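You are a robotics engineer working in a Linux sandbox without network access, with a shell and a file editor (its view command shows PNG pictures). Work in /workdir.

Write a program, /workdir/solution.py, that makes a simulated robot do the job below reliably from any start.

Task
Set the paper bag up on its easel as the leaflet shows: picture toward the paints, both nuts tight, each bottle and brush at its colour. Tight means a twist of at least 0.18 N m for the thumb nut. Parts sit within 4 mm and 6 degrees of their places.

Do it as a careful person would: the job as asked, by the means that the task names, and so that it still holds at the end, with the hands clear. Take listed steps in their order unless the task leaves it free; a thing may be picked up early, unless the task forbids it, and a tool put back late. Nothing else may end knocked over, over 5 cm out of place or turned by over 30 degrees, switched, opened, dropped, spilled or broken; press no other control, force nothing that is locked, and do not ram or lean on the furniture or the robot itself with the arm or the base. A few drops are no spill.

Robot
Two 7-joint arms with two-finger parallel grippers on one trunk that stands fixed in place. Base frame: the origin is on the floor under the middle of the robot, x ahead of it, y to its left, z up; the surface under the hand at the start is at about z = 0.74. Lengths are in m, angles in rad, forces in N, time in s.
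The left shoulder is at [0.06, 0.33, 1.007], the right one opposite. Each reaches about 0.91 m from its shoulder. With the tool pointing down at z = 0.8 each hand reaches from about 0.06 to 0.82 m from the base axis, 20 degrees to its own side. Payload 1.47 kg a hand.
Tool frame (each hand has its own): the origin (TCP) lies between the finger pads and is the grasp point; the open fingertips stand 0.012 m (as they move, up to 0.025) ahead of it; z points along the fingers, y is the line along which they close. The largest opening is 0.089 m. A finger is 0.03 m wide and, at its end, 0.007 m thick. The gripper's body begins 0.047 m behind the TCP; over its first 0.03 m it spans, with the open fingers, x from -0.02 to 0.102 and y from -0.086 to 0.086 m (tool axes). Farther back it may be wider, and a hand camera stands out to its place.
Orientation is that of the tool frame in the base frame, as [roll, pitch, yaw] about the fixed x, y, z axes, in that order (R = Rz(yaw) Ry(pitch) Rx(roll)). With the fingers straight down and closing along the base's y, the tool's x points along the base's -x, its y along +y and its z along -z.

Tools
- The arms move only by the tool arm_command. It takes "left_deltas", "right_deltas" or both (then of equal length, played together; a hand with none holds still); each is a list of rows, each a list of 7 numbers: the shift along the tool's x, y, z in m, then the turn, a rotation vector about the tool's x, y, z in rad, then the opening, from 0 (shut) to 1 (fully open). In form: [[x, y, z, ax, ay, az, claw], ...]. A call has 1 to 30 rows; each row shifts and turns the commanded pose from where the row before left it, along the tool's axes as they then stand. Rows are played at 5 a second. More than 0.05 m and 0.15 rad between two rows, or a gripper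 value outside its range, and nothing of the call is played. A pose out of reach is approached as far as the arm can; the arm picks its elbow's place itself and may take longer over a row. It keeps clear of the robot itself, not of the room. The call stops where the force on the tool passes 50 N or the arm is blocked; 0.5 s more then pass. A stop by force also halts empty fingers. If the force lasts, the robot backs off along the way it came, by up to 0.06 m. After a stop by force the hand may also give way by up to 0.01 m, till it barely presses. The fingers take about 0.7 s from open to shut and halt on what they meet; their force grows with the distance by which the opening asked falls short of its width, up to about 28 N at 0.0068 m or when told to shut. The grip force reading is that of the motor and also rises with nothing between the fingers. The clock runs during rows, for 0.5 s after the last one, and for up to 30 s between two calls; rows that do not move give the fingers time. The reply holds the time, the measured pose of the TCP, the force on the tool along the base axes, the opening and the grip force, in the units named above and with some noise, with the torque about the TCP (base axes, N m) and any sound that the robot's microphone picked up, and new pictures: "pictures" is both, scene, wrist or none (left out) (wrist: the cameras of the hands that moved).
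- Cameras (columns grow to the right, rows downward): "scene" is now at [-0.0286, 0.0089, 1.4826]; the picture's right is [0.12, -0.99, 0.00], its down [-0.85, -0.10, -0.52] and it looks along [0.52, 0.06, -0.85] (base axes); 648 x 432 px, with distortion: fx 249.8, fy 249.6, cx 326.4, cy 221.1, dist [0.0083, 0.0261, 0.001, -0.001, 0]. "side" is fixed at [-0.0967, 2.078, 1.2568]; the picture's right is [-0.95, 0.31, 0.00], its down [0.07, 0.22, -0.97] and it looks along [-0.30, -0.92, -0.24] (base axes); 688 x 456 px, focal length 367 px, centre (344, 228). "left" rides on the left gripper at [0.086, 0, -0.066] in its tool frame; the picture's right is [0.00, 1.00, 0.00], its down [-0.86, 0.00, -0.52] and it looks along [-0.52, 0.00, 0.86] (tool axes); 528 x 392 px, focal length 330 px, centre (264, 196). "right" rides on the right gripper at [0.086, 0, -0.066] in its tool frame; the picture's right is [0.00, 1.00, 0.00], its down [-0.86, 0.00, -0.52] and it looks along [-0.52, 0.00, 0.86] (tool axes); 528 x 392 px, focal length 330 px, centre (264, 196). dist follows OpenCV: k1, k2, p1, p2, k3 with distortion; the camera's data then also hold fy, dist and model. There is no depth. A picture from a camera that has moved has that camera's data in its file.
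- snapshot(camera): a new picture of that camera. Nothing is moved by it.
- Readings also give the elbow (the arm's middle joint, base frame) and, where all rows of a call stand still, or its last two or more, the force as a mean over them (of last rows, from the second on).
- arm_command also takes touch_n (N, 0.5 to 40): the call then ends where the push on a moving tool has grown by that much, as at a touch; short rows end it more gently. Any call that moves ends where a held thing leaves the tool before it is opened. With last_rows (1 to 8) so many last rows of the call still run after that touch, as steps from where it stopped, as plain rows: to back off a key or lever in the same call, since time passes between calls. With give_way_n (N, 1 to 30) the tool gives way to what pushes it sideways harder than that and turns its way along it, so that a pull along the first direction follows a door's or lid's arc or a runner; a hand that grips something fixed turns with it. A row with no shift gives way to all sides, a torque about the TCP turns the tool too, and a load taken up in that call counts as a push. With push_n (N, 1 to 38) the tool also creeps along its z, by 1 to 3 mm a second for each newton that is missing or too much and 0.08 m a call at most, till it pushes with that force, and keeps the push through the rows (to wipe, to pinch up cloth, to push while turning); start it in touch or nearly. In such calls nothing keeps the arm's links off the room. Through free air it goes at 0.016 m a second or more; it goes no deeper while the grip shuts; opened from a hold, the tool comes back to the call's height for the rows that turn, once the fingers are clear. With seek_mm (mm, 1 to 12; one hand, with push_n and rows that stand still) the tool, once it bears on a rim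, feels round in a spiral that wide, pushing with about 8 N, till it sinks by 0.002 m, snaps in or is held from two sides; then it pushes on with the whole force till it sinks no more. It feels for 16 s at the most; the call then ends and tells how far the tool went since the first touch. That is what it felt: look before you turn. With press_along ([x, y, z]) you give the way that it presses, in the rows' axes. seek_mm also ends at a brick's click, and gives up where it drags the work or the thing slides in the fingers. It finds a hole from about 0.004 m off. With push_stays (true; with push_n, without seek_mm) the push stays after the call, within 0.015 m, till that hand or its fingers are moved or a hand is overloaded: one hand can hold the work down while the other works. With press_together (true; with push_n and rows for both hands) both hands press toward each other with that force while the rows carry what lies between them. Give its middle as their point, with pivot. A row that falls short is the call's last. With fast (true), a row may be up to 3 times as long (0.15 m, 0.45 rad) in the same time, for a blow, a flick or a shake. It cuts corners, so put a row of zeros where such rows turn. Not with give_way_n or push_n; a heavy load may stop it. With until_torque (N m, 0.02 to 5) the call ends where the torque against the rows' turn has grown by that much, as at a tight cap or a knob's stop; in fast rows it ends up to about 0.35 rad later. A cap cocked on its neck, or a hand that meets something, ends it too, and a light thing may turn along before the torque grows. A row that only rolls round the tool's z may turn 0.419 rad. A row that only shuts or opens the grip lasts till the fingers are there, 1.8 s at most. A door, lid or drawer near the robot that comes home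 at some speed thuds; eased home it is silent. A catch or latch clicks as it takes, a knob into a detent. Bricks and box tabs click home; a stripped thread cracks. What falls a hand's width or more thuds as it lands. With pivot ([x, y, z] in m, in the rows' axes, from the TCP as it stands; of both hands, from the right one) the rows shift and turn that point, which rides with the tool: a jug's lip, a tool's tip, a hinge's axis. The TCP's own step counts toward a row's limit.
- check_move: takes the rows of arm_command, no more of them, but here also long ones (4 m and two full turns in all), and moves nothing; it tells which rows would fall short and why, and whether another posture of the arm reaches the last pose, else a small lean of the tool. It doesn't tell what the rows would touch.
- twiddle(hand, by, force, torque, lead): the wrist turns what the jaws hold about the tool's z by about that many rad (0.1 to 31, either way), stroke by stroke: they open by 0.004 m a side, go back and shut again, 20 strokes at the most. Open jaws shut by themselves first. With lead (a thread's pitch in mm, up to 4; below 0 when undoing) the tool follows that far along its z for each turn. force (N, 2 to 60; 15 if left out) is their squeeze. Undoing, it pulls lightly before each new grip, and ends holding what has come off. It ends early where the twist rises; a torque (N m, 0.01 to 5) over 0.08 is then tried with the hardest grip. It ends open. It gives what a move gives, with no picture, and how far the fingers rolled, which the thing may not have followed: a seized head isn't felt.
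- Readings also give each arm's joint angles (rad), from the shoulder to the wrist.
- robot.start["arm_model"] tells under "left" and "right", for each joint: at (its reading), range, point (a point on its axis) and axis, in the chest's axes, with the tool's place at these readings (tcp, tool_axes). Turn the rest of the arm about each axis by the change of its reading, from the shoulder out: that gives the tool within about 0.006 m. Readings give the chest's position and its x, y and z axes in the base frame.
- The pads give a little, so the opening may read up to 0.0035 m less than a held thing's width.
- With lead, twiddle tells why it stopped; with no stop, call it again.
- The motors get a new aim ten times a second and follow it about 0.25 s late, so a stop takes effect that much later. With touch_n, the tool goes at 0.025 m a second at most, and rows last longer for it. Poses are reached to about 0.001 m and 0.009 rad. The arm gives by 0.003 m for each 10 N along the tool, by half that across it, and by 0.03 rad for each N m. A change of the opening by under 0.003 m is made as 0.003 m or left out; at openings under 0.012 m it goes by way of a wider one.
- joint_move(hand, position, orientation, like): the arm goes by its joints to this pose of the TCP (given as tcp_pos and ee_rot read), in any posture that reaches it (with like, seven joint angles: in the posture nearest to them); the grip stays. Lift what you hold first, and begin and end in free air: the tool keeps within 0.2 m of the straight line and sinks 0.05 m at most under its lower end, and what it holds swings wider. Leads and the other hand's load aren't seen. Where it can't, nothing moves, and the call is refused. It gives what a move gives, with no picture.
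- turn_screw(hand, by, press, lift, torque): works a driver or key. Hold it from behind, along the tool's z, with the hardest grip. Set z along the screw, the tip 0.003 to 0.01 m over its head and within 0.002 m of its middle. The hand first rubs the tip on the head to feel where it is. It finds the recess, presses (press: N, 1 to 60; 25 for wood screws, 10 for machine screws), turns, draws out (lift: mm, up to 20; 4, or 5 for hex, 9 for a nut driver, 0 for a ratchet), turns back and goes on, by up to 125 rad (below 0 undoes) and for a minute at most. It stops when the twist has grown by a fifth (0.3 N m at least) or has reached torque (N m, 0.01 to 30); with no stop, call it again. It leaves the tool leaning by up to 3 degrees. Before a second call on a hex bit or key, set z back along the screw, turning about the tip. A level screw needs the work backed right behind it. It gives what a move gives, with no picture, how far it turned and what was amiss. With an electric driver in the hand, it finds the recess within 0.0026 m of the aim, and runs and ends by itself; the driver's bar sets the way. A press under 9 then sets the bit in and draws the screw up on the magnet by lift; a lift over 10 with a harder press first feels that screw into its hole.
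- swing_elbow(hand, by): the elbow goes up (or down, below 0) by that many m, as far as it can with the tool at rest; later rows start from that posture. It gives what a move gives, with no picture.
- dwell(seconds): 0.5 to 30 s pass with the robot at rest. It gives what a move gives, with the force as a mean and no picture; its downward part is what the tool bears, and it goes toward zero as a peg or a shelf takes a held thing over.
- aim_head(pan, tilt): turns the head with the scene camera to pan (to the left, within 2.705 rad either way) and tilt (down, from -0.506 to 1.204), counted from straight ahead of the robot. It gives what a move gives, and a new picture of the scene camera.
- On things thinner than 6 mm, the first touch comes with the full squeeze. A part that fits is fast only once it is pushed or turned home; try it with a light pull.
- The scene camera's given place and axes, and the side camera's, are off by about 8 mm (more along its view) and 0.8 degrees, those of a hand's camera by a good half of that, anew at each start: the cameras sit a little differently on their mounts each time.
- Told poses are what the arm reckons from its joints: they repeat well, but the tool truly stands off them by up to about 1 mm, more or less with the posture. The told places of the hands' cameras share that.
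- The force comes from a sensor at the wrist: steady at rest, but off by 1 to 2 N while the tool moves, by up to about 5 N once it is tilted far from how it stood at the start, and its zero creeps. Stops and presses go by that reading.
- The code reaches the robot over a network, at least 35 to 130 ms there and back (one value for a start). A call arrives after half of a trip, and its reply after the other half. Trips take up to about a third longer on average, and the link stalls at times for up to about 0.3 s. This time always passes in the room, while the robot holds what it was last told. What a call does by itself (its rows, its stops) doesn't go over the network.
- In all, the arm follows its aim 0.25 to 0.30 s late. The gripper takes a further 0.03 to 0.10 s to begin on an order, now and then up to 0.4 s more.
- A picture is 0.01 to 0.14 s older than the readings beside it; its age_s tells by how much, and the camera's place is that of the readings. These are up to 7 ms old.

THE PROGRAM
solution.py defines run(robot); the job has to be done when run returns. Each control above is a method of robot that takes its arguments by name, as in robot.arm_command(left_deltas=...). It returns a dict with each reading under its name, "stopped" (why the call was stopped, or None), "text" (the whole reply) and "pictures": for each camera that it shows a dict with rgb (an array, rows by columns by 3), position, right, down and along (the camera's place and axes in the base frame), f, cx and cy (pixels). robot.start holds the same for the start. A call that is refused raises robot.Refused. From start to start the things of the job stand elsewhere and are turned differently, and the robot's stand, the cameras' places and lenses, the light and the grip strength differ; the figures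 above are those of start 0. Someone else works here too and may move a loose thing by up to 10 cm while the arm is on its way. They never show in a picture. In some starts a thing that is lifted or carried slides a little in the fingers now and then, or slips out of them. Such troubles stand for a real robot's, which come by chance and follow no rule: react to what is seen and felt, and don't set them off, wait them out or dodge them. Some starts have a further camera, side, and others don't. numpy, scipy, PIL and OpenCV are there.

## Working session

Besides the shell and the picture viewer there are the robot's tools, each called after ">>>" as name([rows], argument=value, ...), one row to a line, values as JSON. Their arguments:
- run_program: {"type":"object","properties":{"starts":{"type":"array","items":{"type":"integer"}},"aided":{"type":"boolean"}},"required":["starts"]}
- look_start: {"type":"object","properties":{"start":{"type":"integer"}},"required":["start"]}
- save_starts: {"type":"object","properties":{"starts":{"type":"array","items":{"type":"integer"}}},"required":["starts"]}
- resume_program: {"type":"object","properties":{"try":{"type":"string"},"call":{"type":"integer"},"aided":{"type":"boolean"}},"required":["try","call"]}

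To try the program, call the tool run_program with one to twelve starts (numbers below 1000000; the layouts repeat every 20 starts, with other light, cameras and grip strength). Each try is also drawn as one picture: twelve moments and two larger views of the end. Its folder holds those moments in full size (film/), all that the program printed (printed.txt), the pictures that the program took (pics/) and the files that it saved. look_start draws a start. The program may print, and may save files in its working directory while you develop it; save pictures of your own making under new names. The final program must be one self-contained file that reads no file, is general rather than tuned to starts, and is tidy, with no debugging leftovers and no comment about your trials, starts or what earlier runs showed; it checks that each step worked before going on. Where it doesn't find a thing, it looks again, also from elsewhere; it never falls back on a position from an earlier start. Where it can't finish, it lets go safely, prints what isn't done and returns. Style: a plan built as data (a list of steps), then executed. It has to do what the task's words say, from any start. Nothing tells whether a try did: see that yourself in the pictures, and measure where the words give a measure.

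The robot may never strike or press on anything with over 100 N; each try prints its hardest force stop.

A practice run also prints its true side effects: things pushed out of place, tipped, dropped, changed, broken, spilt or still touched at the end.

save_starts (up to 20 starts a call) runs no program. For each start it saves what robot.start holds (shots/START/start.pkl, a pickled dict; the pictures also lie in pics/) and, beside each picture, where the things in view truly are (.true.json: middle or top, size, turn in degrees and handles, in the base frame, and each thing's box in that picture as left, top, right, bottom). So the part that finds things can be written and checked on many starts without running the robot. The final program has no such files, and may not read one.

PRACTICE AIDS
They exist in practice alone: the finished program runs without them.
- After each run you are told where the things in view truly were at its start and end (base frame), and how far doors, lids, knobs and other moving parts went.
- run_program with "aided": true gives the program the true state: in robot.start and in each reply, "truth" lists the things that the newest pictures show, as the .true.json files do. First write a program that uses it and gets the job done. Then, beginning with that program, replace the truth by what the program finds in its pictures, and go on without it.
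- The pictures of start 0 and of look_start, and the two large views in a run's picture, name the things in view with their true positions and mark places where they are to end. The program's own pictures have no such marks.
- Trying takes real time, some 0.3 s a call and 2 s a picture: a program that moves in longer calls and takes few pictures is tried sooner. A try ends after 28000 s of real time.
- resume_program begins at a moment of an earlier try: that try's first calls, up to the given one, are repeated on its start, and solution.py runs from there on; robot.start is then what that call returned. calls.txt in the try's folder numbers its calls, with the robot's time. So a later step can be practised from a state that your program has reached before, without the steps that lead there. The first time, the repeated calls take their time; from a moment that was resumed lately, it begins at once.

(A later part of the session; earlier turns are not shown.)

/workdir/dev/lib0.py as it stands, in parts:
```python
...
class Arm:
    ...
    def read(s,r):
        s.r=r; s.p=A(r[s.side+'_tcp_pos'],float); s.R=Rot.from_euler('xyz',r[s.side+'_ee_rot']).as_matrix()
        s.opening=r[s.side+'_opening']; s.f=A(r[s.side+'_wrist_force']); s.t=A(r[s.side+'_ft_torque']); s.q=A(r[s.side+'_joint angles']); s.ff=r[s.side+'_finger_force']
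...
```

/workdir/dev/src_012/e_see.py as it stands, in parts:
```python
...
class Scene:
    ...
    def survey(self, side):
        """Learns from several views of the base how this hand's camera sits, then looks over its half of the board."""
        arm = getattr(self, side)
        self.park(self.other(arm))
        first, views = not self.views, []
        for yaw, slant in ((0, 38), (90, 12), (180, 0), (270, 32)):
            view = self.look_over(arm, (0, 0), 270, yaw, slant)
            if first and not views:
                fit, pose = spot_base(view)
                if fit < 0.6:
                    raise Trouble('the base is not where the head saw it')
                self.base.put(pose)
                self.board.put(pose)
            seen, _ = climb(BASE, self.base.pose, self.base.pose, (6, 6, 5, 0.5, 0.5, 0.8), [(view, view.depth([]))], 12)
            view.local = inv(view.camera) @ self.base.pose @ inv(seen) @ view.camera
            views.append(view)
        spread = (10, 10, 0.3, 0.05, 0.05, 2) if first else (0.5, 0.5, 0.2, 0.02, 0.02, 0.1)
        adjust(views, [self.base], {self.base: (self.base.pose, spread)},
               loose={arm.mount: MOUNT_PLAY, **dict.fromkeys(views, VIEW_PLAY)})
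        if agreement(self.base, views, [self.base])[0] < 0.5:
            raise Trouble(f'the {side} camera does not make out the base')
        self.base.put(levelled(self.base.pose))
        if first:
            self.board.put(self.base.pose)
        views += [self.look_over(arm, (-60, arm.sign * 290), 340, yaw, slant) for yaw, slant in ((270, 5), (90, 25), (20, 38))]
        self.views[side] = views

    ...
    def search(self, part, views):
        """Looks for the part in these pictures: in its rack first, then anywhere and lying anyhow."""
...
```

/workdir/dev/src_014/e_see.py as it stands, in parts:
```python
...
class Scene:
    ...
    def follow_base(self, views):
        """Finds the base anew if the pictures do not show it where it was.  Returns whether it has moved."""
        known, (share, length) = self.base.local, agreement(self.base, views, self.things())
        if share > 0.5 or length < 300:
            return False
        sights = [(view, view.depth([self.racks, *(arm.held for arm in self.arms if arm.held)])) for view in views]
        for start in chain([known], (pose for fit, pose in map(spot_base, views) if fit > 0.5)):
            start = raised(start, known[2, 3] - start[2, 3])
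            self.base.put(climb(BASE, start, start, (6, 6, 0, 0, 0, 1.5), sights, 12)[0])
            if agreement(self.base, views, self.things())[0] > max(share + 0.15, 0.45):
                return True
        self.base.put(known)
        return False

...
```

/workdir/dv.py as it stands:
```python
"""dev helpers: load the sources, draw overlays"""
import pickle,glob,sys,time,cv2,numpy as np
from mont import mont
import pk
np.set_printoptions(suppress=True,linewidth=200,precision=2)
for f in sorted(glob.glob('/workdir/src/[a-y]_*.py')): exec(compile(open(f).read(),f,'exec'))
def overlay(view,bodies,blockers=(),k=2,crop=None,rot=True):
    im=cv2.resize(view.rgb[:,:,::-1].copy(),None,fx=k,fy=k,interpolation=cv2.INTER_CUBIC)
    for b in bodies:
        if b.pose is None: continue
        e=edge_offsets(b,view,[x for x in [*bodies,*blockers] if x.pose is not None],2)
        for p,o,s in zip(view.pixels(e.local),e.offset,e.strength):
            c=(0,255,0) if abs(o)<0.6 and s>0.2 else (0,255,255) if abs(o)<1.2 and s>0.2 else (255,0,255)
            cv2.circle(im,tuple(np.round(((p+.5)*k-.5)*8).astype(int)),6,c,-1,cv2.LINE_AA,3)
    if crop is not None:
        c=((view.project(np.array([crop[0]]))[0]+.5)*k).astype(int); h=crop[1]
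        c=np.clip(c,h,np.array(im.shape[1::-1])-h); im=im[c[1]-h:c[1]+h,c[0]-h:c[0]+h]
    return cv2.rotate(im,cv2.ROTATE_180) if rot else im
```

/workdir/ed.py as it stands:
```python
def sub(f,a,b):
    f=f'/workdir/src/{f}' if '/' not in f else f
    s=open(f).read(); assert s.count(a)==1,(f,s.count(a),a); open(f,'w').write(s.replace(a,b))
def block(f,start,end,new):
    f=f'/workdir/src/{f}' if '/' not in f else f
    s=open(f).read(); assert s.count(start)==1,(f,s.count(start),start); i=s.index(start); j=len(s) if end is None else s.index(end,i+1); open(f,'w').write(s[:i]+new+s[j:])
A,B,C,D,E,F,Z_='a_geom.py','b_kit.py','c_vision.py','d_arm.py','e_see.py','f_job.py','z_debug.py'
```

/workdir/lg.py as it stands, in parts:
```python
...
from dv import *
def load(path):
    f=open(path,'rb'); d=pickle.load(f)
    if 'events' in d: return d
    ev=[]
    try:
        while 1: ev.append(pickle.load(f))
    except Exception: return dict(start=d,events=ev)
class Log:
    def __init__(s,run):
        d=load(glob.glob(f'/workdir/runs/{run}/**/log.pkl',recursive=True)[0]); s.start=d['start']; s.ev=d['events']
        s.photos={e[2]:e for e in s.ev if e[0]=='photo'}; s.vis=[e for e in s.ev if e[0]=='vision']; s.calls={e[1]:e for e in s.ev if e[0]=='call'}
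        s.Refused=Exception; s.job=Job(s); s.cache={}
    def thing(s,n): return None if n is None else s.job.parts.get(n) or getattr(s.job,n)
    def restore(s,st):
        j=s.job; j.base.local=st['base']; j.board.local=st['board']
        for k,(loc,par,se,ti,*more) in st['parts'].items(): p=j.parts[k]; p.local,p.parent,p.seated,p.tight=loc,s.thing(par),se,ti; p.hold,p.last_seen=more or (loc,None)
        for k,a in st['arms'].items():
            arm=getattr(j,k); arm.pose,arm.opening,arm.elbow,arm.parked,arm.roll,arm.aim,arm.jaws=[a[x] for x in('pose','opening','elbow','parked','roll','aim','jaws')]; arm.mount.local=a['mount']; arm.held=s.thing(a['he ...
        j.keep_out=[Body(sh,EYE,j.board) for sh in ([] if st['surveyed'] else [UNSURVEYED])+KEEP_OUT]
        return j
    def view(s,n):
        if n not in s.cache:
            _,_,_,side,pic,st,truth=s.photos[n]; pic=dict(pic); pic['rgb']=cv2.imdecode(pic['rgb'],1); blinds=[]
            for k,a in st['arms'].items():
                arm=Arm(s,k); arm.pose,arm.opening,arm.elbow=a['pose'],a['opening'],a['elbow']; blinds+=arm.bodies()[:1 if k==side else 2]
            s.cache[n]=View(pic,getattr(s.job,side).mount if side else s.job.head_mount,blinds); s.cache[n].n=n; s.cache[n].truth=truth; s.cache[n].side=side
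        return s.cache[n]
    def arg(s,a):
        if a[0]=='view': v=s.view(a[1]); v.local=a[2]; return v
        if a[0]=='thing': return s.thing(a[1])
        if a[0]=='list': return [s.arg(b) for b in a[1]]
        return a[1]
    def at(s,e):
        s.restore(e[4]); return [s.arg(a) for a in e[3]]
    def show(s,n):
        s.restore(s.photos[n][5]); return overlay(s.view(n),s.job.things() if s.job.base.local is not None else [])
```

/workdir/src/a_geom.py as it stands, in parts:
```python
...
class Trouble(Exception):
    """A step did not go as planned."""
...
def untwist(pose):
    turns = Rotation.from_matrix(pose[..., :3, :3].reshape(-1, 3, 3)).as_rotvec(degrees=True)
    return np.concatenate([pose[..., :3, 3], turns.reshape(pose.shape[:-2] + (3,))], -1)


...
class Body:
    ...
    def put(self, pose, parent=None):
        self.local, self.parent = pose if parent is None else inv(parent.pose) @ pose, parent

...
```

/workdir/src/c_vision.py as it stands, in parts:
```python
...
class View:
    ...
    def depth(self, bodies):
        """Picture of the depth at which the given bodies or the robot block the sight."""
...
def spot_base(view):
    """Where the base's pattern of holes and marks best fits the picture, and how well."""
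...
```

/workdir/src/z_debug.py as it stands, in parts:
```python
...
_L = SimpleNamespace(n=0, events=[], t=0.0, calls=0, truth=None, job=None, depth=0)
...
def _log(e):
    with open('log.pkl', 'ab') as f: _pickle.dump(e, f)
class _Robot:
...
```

>>> run_program(starts=[108,109,110,111,112,113,114,116], aided=true)

```text
start 108: the program ran to its end; ended at 1701 s after 811 calls; force stops 0; side effects: none; picture: runs/021_start108/film.png
truly, at the start (base frame, m): grooved upright middle [0.593, 0.271, 0.859], turned -90.0 degrees; grooved upright middle [0.593, 0.181, 0.859], turned -90.0 degrees; half painted gift bag middle [0.7, 0.226, 0.86], turned -90.0 degrees; slotted bar middle [0.478, 0.03, 0.754], turned -88.0 degrees; barn red craft bottle middle [0.531, -0.375, 0.799], turned -116.0 degrees; pine craft bottle middle [0.6, -0.248, 0.799], turned 108.0 degrees; black mop brush middle [0.698, -0.369, 0.828], turned -90.0 degrees; blue mop brush middle [0.698, -0.289, 0.828], turned -90.0 degrees; thumb nut middle [0.436, -0.288, 0.752], turned 86.0 degrees; thumb nut middle [0.472, -0.441, 0.756], turned 141.0 degrees; easel work board middle [0.608, -0.054, 0.755], turned -90.0 degrees; easel base middle [0.628, -0.054, 0.764], turned -90.0 degrees
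truly, at the end (base frame, m): grooved upright middle [0.663, 0.019, 0.865], turned -92.0 degrees; grooved upright middle [0.663, -0.127, 0.865], turned 88.0 degrees; half painted gift bag middle [0.663, -0.054, 0.886], turned -89.0 degrees; slotted bar middle [0.664, -0.054, 0.955], turned -90.0 degrees; barn red craft bottle middle [0.593, 0.046, 0.809], turned -146.0 degrees; pine craft bottle middle [0.659, -0.213, 0.765], turned 105.0 degrees; black mop brush middle [0.593, -0.109, 0.834], turned -156.0 degrees; blue mop brush middle [0.593, -0.159, 0.834], turned -58.0 degrees; thumb nut middle [0.663, -0.127, 0.967], turned -39.0 degrees; thumb nut middle [0.663, 0.019, 0.967], turned 83.0 degrees
DROP left upright
Trying to stand the left upright: dropped
DROP bar
Trying to lay the bar on: dropped
DROP left nut
Trying to screw on the left nut: dropped
Trying to screw on the left nut: the fingers missed the left nut
Trying to screw on the left nut: the left nut is not where it was
DROP green bottle
Trying to stand the green bottle: dropped
Trying to stand the green bottle: the green bottle cannot be gripped where it is
Trying to stand the green bottle: the green bottle cannot be gripped where it is
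Trying to stand the green bottle: the green bottle cannot be gripped where it is
Trying to stand the green bottle: the green bottle cannot be gripped where it is
DROP black brush
Trying to stand the black brush: dropped
Trying to stand the black brush: the black brush is nowhere to be seen
The left nut does not show at its place.
Trying to stand the green bottle: the green bottle cannot be gripped where it is
Trying to stand the green bottle: the green bottle cannot be gripped where it is
Trying to stand the green bottle: the green bottle cannot be gripped where it is
Trying to stand the green bottle: the green bottle cannot be gripped where it is
Trying to stand the green bottle: the green bottle cannot be gripped where it is
Not done: stand the green bottle.

start 109: the program ran to its end; ended at 1316 s after 695 calls; force stops 0; side effects: none; picture: runs/021_start109/film.png
truly, at the start (base frame, m): grooved upright middle [0.443, 0.221, 0.859], turned -90.0 degrees; grooved upright middle [0.443, 0.131, 0.859], turned -90.0 degrees; half painted gift bag middle [0.55, 0.176, 0.86], turned -90.0 degrees; slotted bar middle [0.361, -0.035, 0.754], turned 94.0 degrees; barn red craft bottle middle [0.428, -0.42, 0.799], turned -112.0 degrees; pine craft bottle middle [0.473, -0.354, 0.799], turned 100.0 degrees; black mop brush middle [0.548, -0.419, 0.828], turned -90.0 degrees; blue mop brush middle [0.548, -0.339, 0.828], turned -90.0 degrees; thumb nut middle [0.321, -0.316, 0.756], turned 111.0 degrees; thumb nut middle [0.328, -0.421, 0.756], turned -38.0 degrees; easel work board middle [0.458, -0.104, 0.755], turned -90.0 degrees; easel base middle [0.478, -0.104, 0.764], turned -90.0 degrees
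truly, at the end (base frame, m): grooved upright middle [0.513, -0.031, 0.865], turned -92.0 degrees; grooved upright middle [0.513, -0.177, 0.865], turned -92.0 degrees; half painted gift bag middle [0.513, -0.104, 0.886], turned -89.0 degrees; slotted bar middle [0.513, -0.103, 0.955], turned 91.0 degrees; barn red craft bottle middle [0.443, -0.004, 0.809], turned -47.0 degrees; pine craft bottle middle [0.444, -0.064, 0.809], turned -171.0 degrees; black mop brush middle [0.443, -0.159, 0.834], turned -64.0 degrees; blue mop brush middle [0.443, -0.209, 0.834], turned -59.0 degrees; thumb nut middle [0.513, -0.031, 0.967], turned 121.0 degrees; thumb nut middle [0.513, -0.177, 0.967], turned -17.0 degrees
DROP left upright
Trying to stand the left upright: dropped
DROP bar
Trying to lay the bar on: dropped
DROP left nut
Trying to screw on the left nut: dropped
DROP green bottle
Trying to stand the green bottle: dropped
DROP black brush
Trying to stand the black brush: dropped
The left upright does not show at its place.
The easel is set up.

start 110: the program ran to its end; ended at 1267 s after 680 calls; force stops 0; side effects: none; picture: runs/021_start110/film.png
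truly, at the start (base frame, m): grooved upright middle [0.493, 0.371, 0.859], turned -90.0 degrees; grooved upright middle [0.493, 0.281, 0.859], turned -90.0 degrees; half painted gift bag middle [0.6, 0.326, 0.86], turned -90.0 degrees; slotted bar middle [0.391, 0.299, 0.754], turned -115.0 degrees; barn red craft bottle middle [0.428, -0.318, 0.799], turned 40.0 degrees; pine craft bottle middle [0.489, -0.155, 0.799], turned -170.0 degrees; black mop brush middle [0.598, -0.269, 0.828], turned -90.0 degrees; blue mop brush middle [0.598, -0.189, 0.828], turned -90.0 degrees; thumb nut middle [0.334, -0.274, 0.753], turned -65.0 degrees; thumb nut middle [0.351, -0.329, 0.756], turned -16.0 degrees; easel base middle [0.528, 0.046, 0.764], turned -90.0 degrees; easel work board middle [0.508, 0.046, 0.755], turned -90.0 degrees
truly, at the end (base frame, m): grooved upright middle [0.563, 0.12, 0.865], turned -92.0 degrees; grooved upright middle [0.563, -0.027, 0.865], turned -92.0 degrees; half painted gift bag middle [0.563, 0.047, 0.886], turned -89.0 degrees; slotted bar middle [0.563, 0.047, 0.955], turned -89.0 degrees; barn red craft bottle middle [0.493, 0.146, 0.809], turned 129.0 degrees; pine craft bottle middle [0.493, 0.086, 0.809], turned -109.0 degrees; black mop brush middle [0.493, -0.009, 0.834], turned -77.0 degrees; blue mop brush middle [0.493, -0.059, 0.834], turned -59.0 degrees; thumb nut middle [0.563, -0.027, 0.967], turned 17.0 degrees; thumb nut middle [0.563, 0.12, 0.967], turned -120.0 degrees
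DROP left upright
Trying to stand the left upright: dropped
DROP bar
Trying to lay the bar on: dropped
DROP left nut
Trying to screw on the left nut: dropped
Trying to screw on the right nut: the right nut is not where it was
DROP green bottle
Trying to stand the green bottle: dropped
DROP black brush
Trying to stand the black brush: dropped
The easel is set up.

start 111: the program ran to its end; ended at 2301 s after 930 calls; force stops 0; side effects: easel blue on the floor; picture: runs/021_start111/film.png
truly, at the start (base frame, m): grooved upright middle [0.443, 0.271, 0.859], turned -90.0 degrees; grooved upright middle [0.443, 0.181, 0.859], turned -90.0 degrees; half painted gift bag middle [0.55, 0.226, 0.86], turned -90.0 degrees; slotted bar middle [0.337, 0.283, 0.754], turned 75.0 degrees; barn red craft bottle middle [0.399, -0.436, 0.799], turned -160.0 degrees; pine craft bottle middle [0.363, -0.342, 0.799], turned 161.0 degrees; black mop brush middle [0.548, -0.369, 0.828], turned -90.0 degrees; blue mop brush middle [0.548, -0.289, 0.828], turned -90.0 degrees; thumb nut middle [0.298, -0.328, 0.756], turned -157.0 degrees; thumb nut middle [0.325, -0.398, 0.756], turned 90.0 degrees; easel base middle [0.478, -0.054, 0.764], turned -90.0 degrees; easel work board middle [0.458, -0.054, 0.755], turned -90.0 degrees; bag easel leaflet middle [0.741, -0.181, 0.873], turned -89.0 degrees
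truly, at the end (base frame, m): grooved upright middle [0.513, 0.019, 0.865], turned -91.0 degrees; grooved upright middle [0.513, -0.127, 0.865], turned -92.0 degrees; half painted gift bag middle [0.514, -0.055, 0.886], turned -90.0 degrees; slotted bar middle [0.514, -0.055, 0.955], turned 90.0 degrees; barn red craft bottle middle [0.443, 0.046, 0.809], turned -101.0 degrees; pine craft bottle middle [0.443, -0.015, 0.809], turned -147.0 degrees; black mop brush middle [0.443, -0.109, 0.834], turned -61.0 degrees; blue mop brush middle [0.122, -0.311, 0.006], turned 148.0 degrees; thumb nut middle [0.513, 0.019, 0.967], turned -134.0 degrees; thumb nut middle [0.513, -0.127, 0.967], turned 145.0 degrees
DROP left upright
Trying to stand the left upright: dropped
DROP bar
Trying to lay the bar on: dropped
DROP left nut
Trying to screw on the left nut: dropped
DROP green bottle
Trying to stand the green bottle: dropped
DROP blue brush
Trying to stand the blue brush: dropped
Trying to stand the blue brush: the blue brush cannot be gripped where it is
Trying to stand the blue brush: the blue brush is nowhere to be seen
Trying to stand the blue brush: the blue brush is nowhere to be seen
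Trying to stand the blue brush: the blue brush is nowhere to be seen
Trying to stand the blue brush: the blue brush is nowhere to be seen

    ~~~~~~~~~^^^^^^^^^^^
  File "solution.py", line 2084, in play
    if _L.t > TIME_CAP: raise RuntimeError('time cap')
                        ^^^^^^^^^^^^^^^^^^^^^^^^^^^^^^
RuntimeError: time cap

start 112: the program ran to its end; ended at 1220 s after 647 calls; force stops 0; side effects: none; picture: runs/021_start112/film.png
truly, at the start (base frame, m): grooved upright middle [0.443, 0.371, 0.859], turned -90.0 degrees; grooved upright middle [0.443, 0.281, 0.859], turned -90.0 degrees; half painted gift bag middle [0.55, 0.326, 0.86], turned -90.0 degrees; slotted bar middle [0.353, 0.326, 0.754], turned -90.0 degrees; barn red craft bottle middle [0.404, -0.254, 0.799], turned -122.0 degrees; pine craft bottle middle [0.407, -0.14, 0.799], turned 61.0 degrees; black mop brush middle [0.548, -0.269, 0.828], turned -90.0 degrees; blue mop brush middle [0.548, -0.189, 0.828], turned -90.0 degrees; thumb nut middle [0.298, -0.117, 0.756], turned 68.0 degrees; thumb nut middle [0.3, -0.305, 0.756], turned 106.0 degrees; easel work board middle [0.458, 0.046, 0.755], turned -90.0 degrees; easel base middle [0.478, 0.046, 0.764], turned -90.0 degrees
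truly, at the end (base frame, m): grooved upright middle [0.513, 0.119, 0.865], turned -91.0 degrees; grooved upright middle [0.513, -0.027, 0.865], turned -92.0 degrees; half painted gift bag middle [0.513, 0.047, 0.886], turned -89.0 degrees; slotted bar middle [0.513, 0.046, 0.955], turned -89.0 degrees; barn red craft bottle middle [0.443, 0.146, 0.809], turned -98.0 degrees; pine craft bottle middle [0.444, 0.086, 0.809], turned -117.0 degrees; black mop brush middle [0.442, -0.009, 0.834], turned -12.0 degrees; blue mop brush middle [0.443, -0.059, 0.834], turned -58.0 degrees; thumb nut middle [0.513, -0.027, 0.967], turned 92.0 degrees; thumb nut middle [0.513, 0.119, 0.967], turned 43.0 degrees
DROP right upright
Trying to stand the right upright: dropped
DROP bar
Trying to lay the bar on: dropped
Trying to lay the bar on: the fingers missed the bar
Trying to lay the bar on: the bar is not where it was
DROP right nut
Trying to screw on the right nut: dropped
DROP green bottle
Trying to stand the green bottle: dropped
DROP black brush
Trying to stand the black brush: dropped
The right nut does not show at its place.
The easel is set up.

start 113: the program ran to its end; ended at 1414 s after 729 calls; force stops 0; side effects: none; picture: runs/021_start113/film.png
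truly, at the start (base frame, m): grooved upright middle [0.593, 0.321, 0.859], turned -90.0 degrees; grooved upright middle [0.593, 0.231, 0.859], turned -90.0 degrees; half painted gift bag middle [0.7, 0.276, 0.86], turned -90.0 degrees; slotted bar middle [0.503, 0.276, 0.754], turned -90.0 degrees; barn red craft bottle middle [0.609, -0.28, 0.799], turned 17.0 degrees; pine craft bottle middle [0.568, -0.185, 0.799], turned 12.0 degrees; black mop brush middle [0.698, -0.319, 0.828], turned -90.0 degrees; blue mop brush middle [0.698, -0.239, 0.828], turned -90.0 degrees; thumb nut middle [0.452, -0.184, 0.756], turned 147.0 degrees; thumb nut middle [0.494, -0.353, 0.756], turned 98.0 degrees; easel work board middle [0.608, -0.004, 0.755], turned -90.0 degrees; easel base middle [0.628, -0.004, 0.764], turned -90.0 degrees
truly, at the end (base frame, m): grooved upright middle [0.663, 0.07, 0.865], turned -91.0 degrees; grooved upright middle [0.663, -0.076, 0.865], turned 89.0 degrees; half painted gift bag middle [0.662, -0.003, 0.886], turned -90.0 degrees; slotted bar middle [0.663, -0.003, 0.955], turned -89.0 degrees; barn red craft bottle middle [0.593, 0.096, 0.809], turned -154.0 degrees; pine craft bottle middle [0.593, 0.036, 0.809], turned -77.0 degrees; black mop brush middle [0.593, -0.059, 0.834], turned -61.0 degrees; blue mop brush middle [0.593, -0.108, 0.834], turned -59.0 degrees; thumb nut middle [0.663, 0.07, 0.967], turned 170.0 degrees; thumb nut middle [0.663, -0.076, 0.967], turned 97.0 degrees
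DROP right upright
Trying to stand the right upright: dropped
DROP bar
Trying to lay the bar on: dropped
DROP right nut
Trying to screw on the right nut: dropped
DROP red bottle
Trying to stand the red bottle: dropped
DROP blue brush
Trying to stand the blue brush: dropped
The easel is set up.

start 114: the program ran to its end; ended at 28 s after 23 calls; force stops 0; side effects: none; picture: runs/021_start114/film.png
truly, at the start (base frame, m): grooved upright middle [0.443, 0.321, 0.859], turned -90.0 degrees; grooved upright middle [0.443, 0.231, 0.859], turned -90.0 degrees; half painted gift bag middle [0.55, 0.276, 0.86], turned -90.0 degrees; slotted bar middle [0.354, 0.154, 0.754], turned -98.0 degrees; barn red craft bottle middle [0.422, -0.357, 0.799], turned 19.0 degrees; pine craft bottle middle [0.367, -0.17, 0.799], turned -53.0 degrees; black mop brush middle [0.548, -0.319, 0.828], turned -90.0 degrees; blue mop brush middle [0.548, -0.239, 0.828], turned -90.0 degrees; thumb nut middle [0.348, -0.224, 0.756], turned -90.0 degrees; thumb nut middle [0.333, -0.362, 0.756], turned -175.0 degrees; easel base middle [0.478, -0.004, 0.764], turned -90.0 degrees; easel work board middle [0.458, -0.004, 0.755], turned -90.0 degrees; bag easel leaflet middle [0.771, -0.115, 0.873], turned -84.0 degrees
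truly, at the end (base frame, m): grooved upright middle [0.443, 0.321, 0.859], turned -90.0 degrees; grooved upright middle [0.443, 0.231, 0.859], turned -90.0 degrees; half painted gift bag middle [0.55, 0.276, 0.86], turned -90.0 degrees; slotted bar middle [0.354, 0.154, 0.754], turned -98.0 degrees; barn red craft bottle middle [0.422, -0.357, 0.799], turned 19.0 degrees; pine craft bottle middle [0.367, -0.17, 0.799], turned -53.0 degrees; black mop brush middle [0.548, -0.319, 0.828], turned -90.0 degrees; blue mop brush middle [0.548, -0.239, 0.828], turned -90.0 degrees; thumb nut middle [0.348, -0.224, 0.756], turned -90.0 degrees; thumb nut middle [0.333, -0.362, 0.756], turned -175.0 degrees
Trying to survey the left side: the base is not where the head saw it
Trying to survey the left side: the base is not where the head saw it
Trying to survey the left side: the base is not where the head saw it
Trying to survey the left side: the base is not where the head saw it
Trying to survey the left side: the base is not where the head saw it
Not done: survey the left side, survey the right side, find the parts, stand the right upright, stand the left upright, slide the bag in, lay the bar on, screw on the left nut, screw on the right nut, stand the red bottle, stand the green bottle, stand the black brush, stand the blue brush, look the easel over.

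start 116: the program ran to its end; ended at 1436 s after 766 calls; force stops 0; side effects: none; picture: runs/021_start116/film.png
truly, at the start (base frame, m): grooved upright middle [0.493, 0.321, 0.859], turned -90.0 degrees; grooved upright middle [0.493, 0.231, 0.859], turned -90.0 degrees; half painted gift bag middle [0.6, 0.276, 0.86], turned -90.0 degrees; slotted bar middle [0.403, 0.276, 0.754], turned -90.0 degrees; barn red craft bottle middle [0.484, -0.267, 0.799], turned 159.0 degrees; pine craft bottle middle [0.475, -0.197, 0.799], turned 61.0 degrees; black mop brush middle [0.598, -0.319, 0.828], turned -90.0 degrees; blue mop brush middle [0.598, -0.239, 0.828], turned -90.0 degrees; thumb nut middle [0.421, -0.203, 0.756], turned -143.0 degrees; thumb nut middle [0.336, -0.361, 0.752], turned -105.0 degrees; easel work board middle [0.508, -0.004, 0.755], turned -90.0 degrees; easel base middle [0.528, -0.004, 0.764], turned -90.0 degrees
truly, at the end (base frame, m): grooved upright middle [0.563, 0.069, 0.865], turned -91.0 degrees; grooved upright middle [0.563, -0.077, 0.865], turned 88.0 degrees; half painted gift bag middle [0.562, -0.004, 0.886], turned -90.0 degrees; slotted bar middle [0.563, -0.003, 0.955], turned -89.0 degrees; barn red craft bottle middle [0.494, 0.097, 0.809], turned -175.0 degrees; pine craft bottle middle [0.493, 0.037, 0.809], turned 91.0 degrees; black mop brush middle [0.493, -0.058, 0.834], turned -61.0 degrees; blue mop brush middle [0.493, -0.109, 0.834], turned -56.0 degrees; thumb nut middle [0.563, 0.069, 0.967], turned -119.0 degrees; thumb nut middle [0.563, -0.076, 0.967], turned 104.0 degrees
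DROP right upright
Trying to stand the right upright: dropped
Trying to stand the right upright: the left hand has no clear way
Trying to stand the right upright: the left hand has no clear way
DROP bar
Trying to lay the bar on: dropped
DROP right nut
Trying to screw on the right nut: dropped
Trying to screw on the right nut: the right nut slipped out of the fingers
DROP red bottle
Trying to stand the red bottle: dropped
Trying to stand the red bottle: the right hand fell short of its aim
DROP blue brush
Trying to stand the blue brush: dropped
The easel is set up.
```

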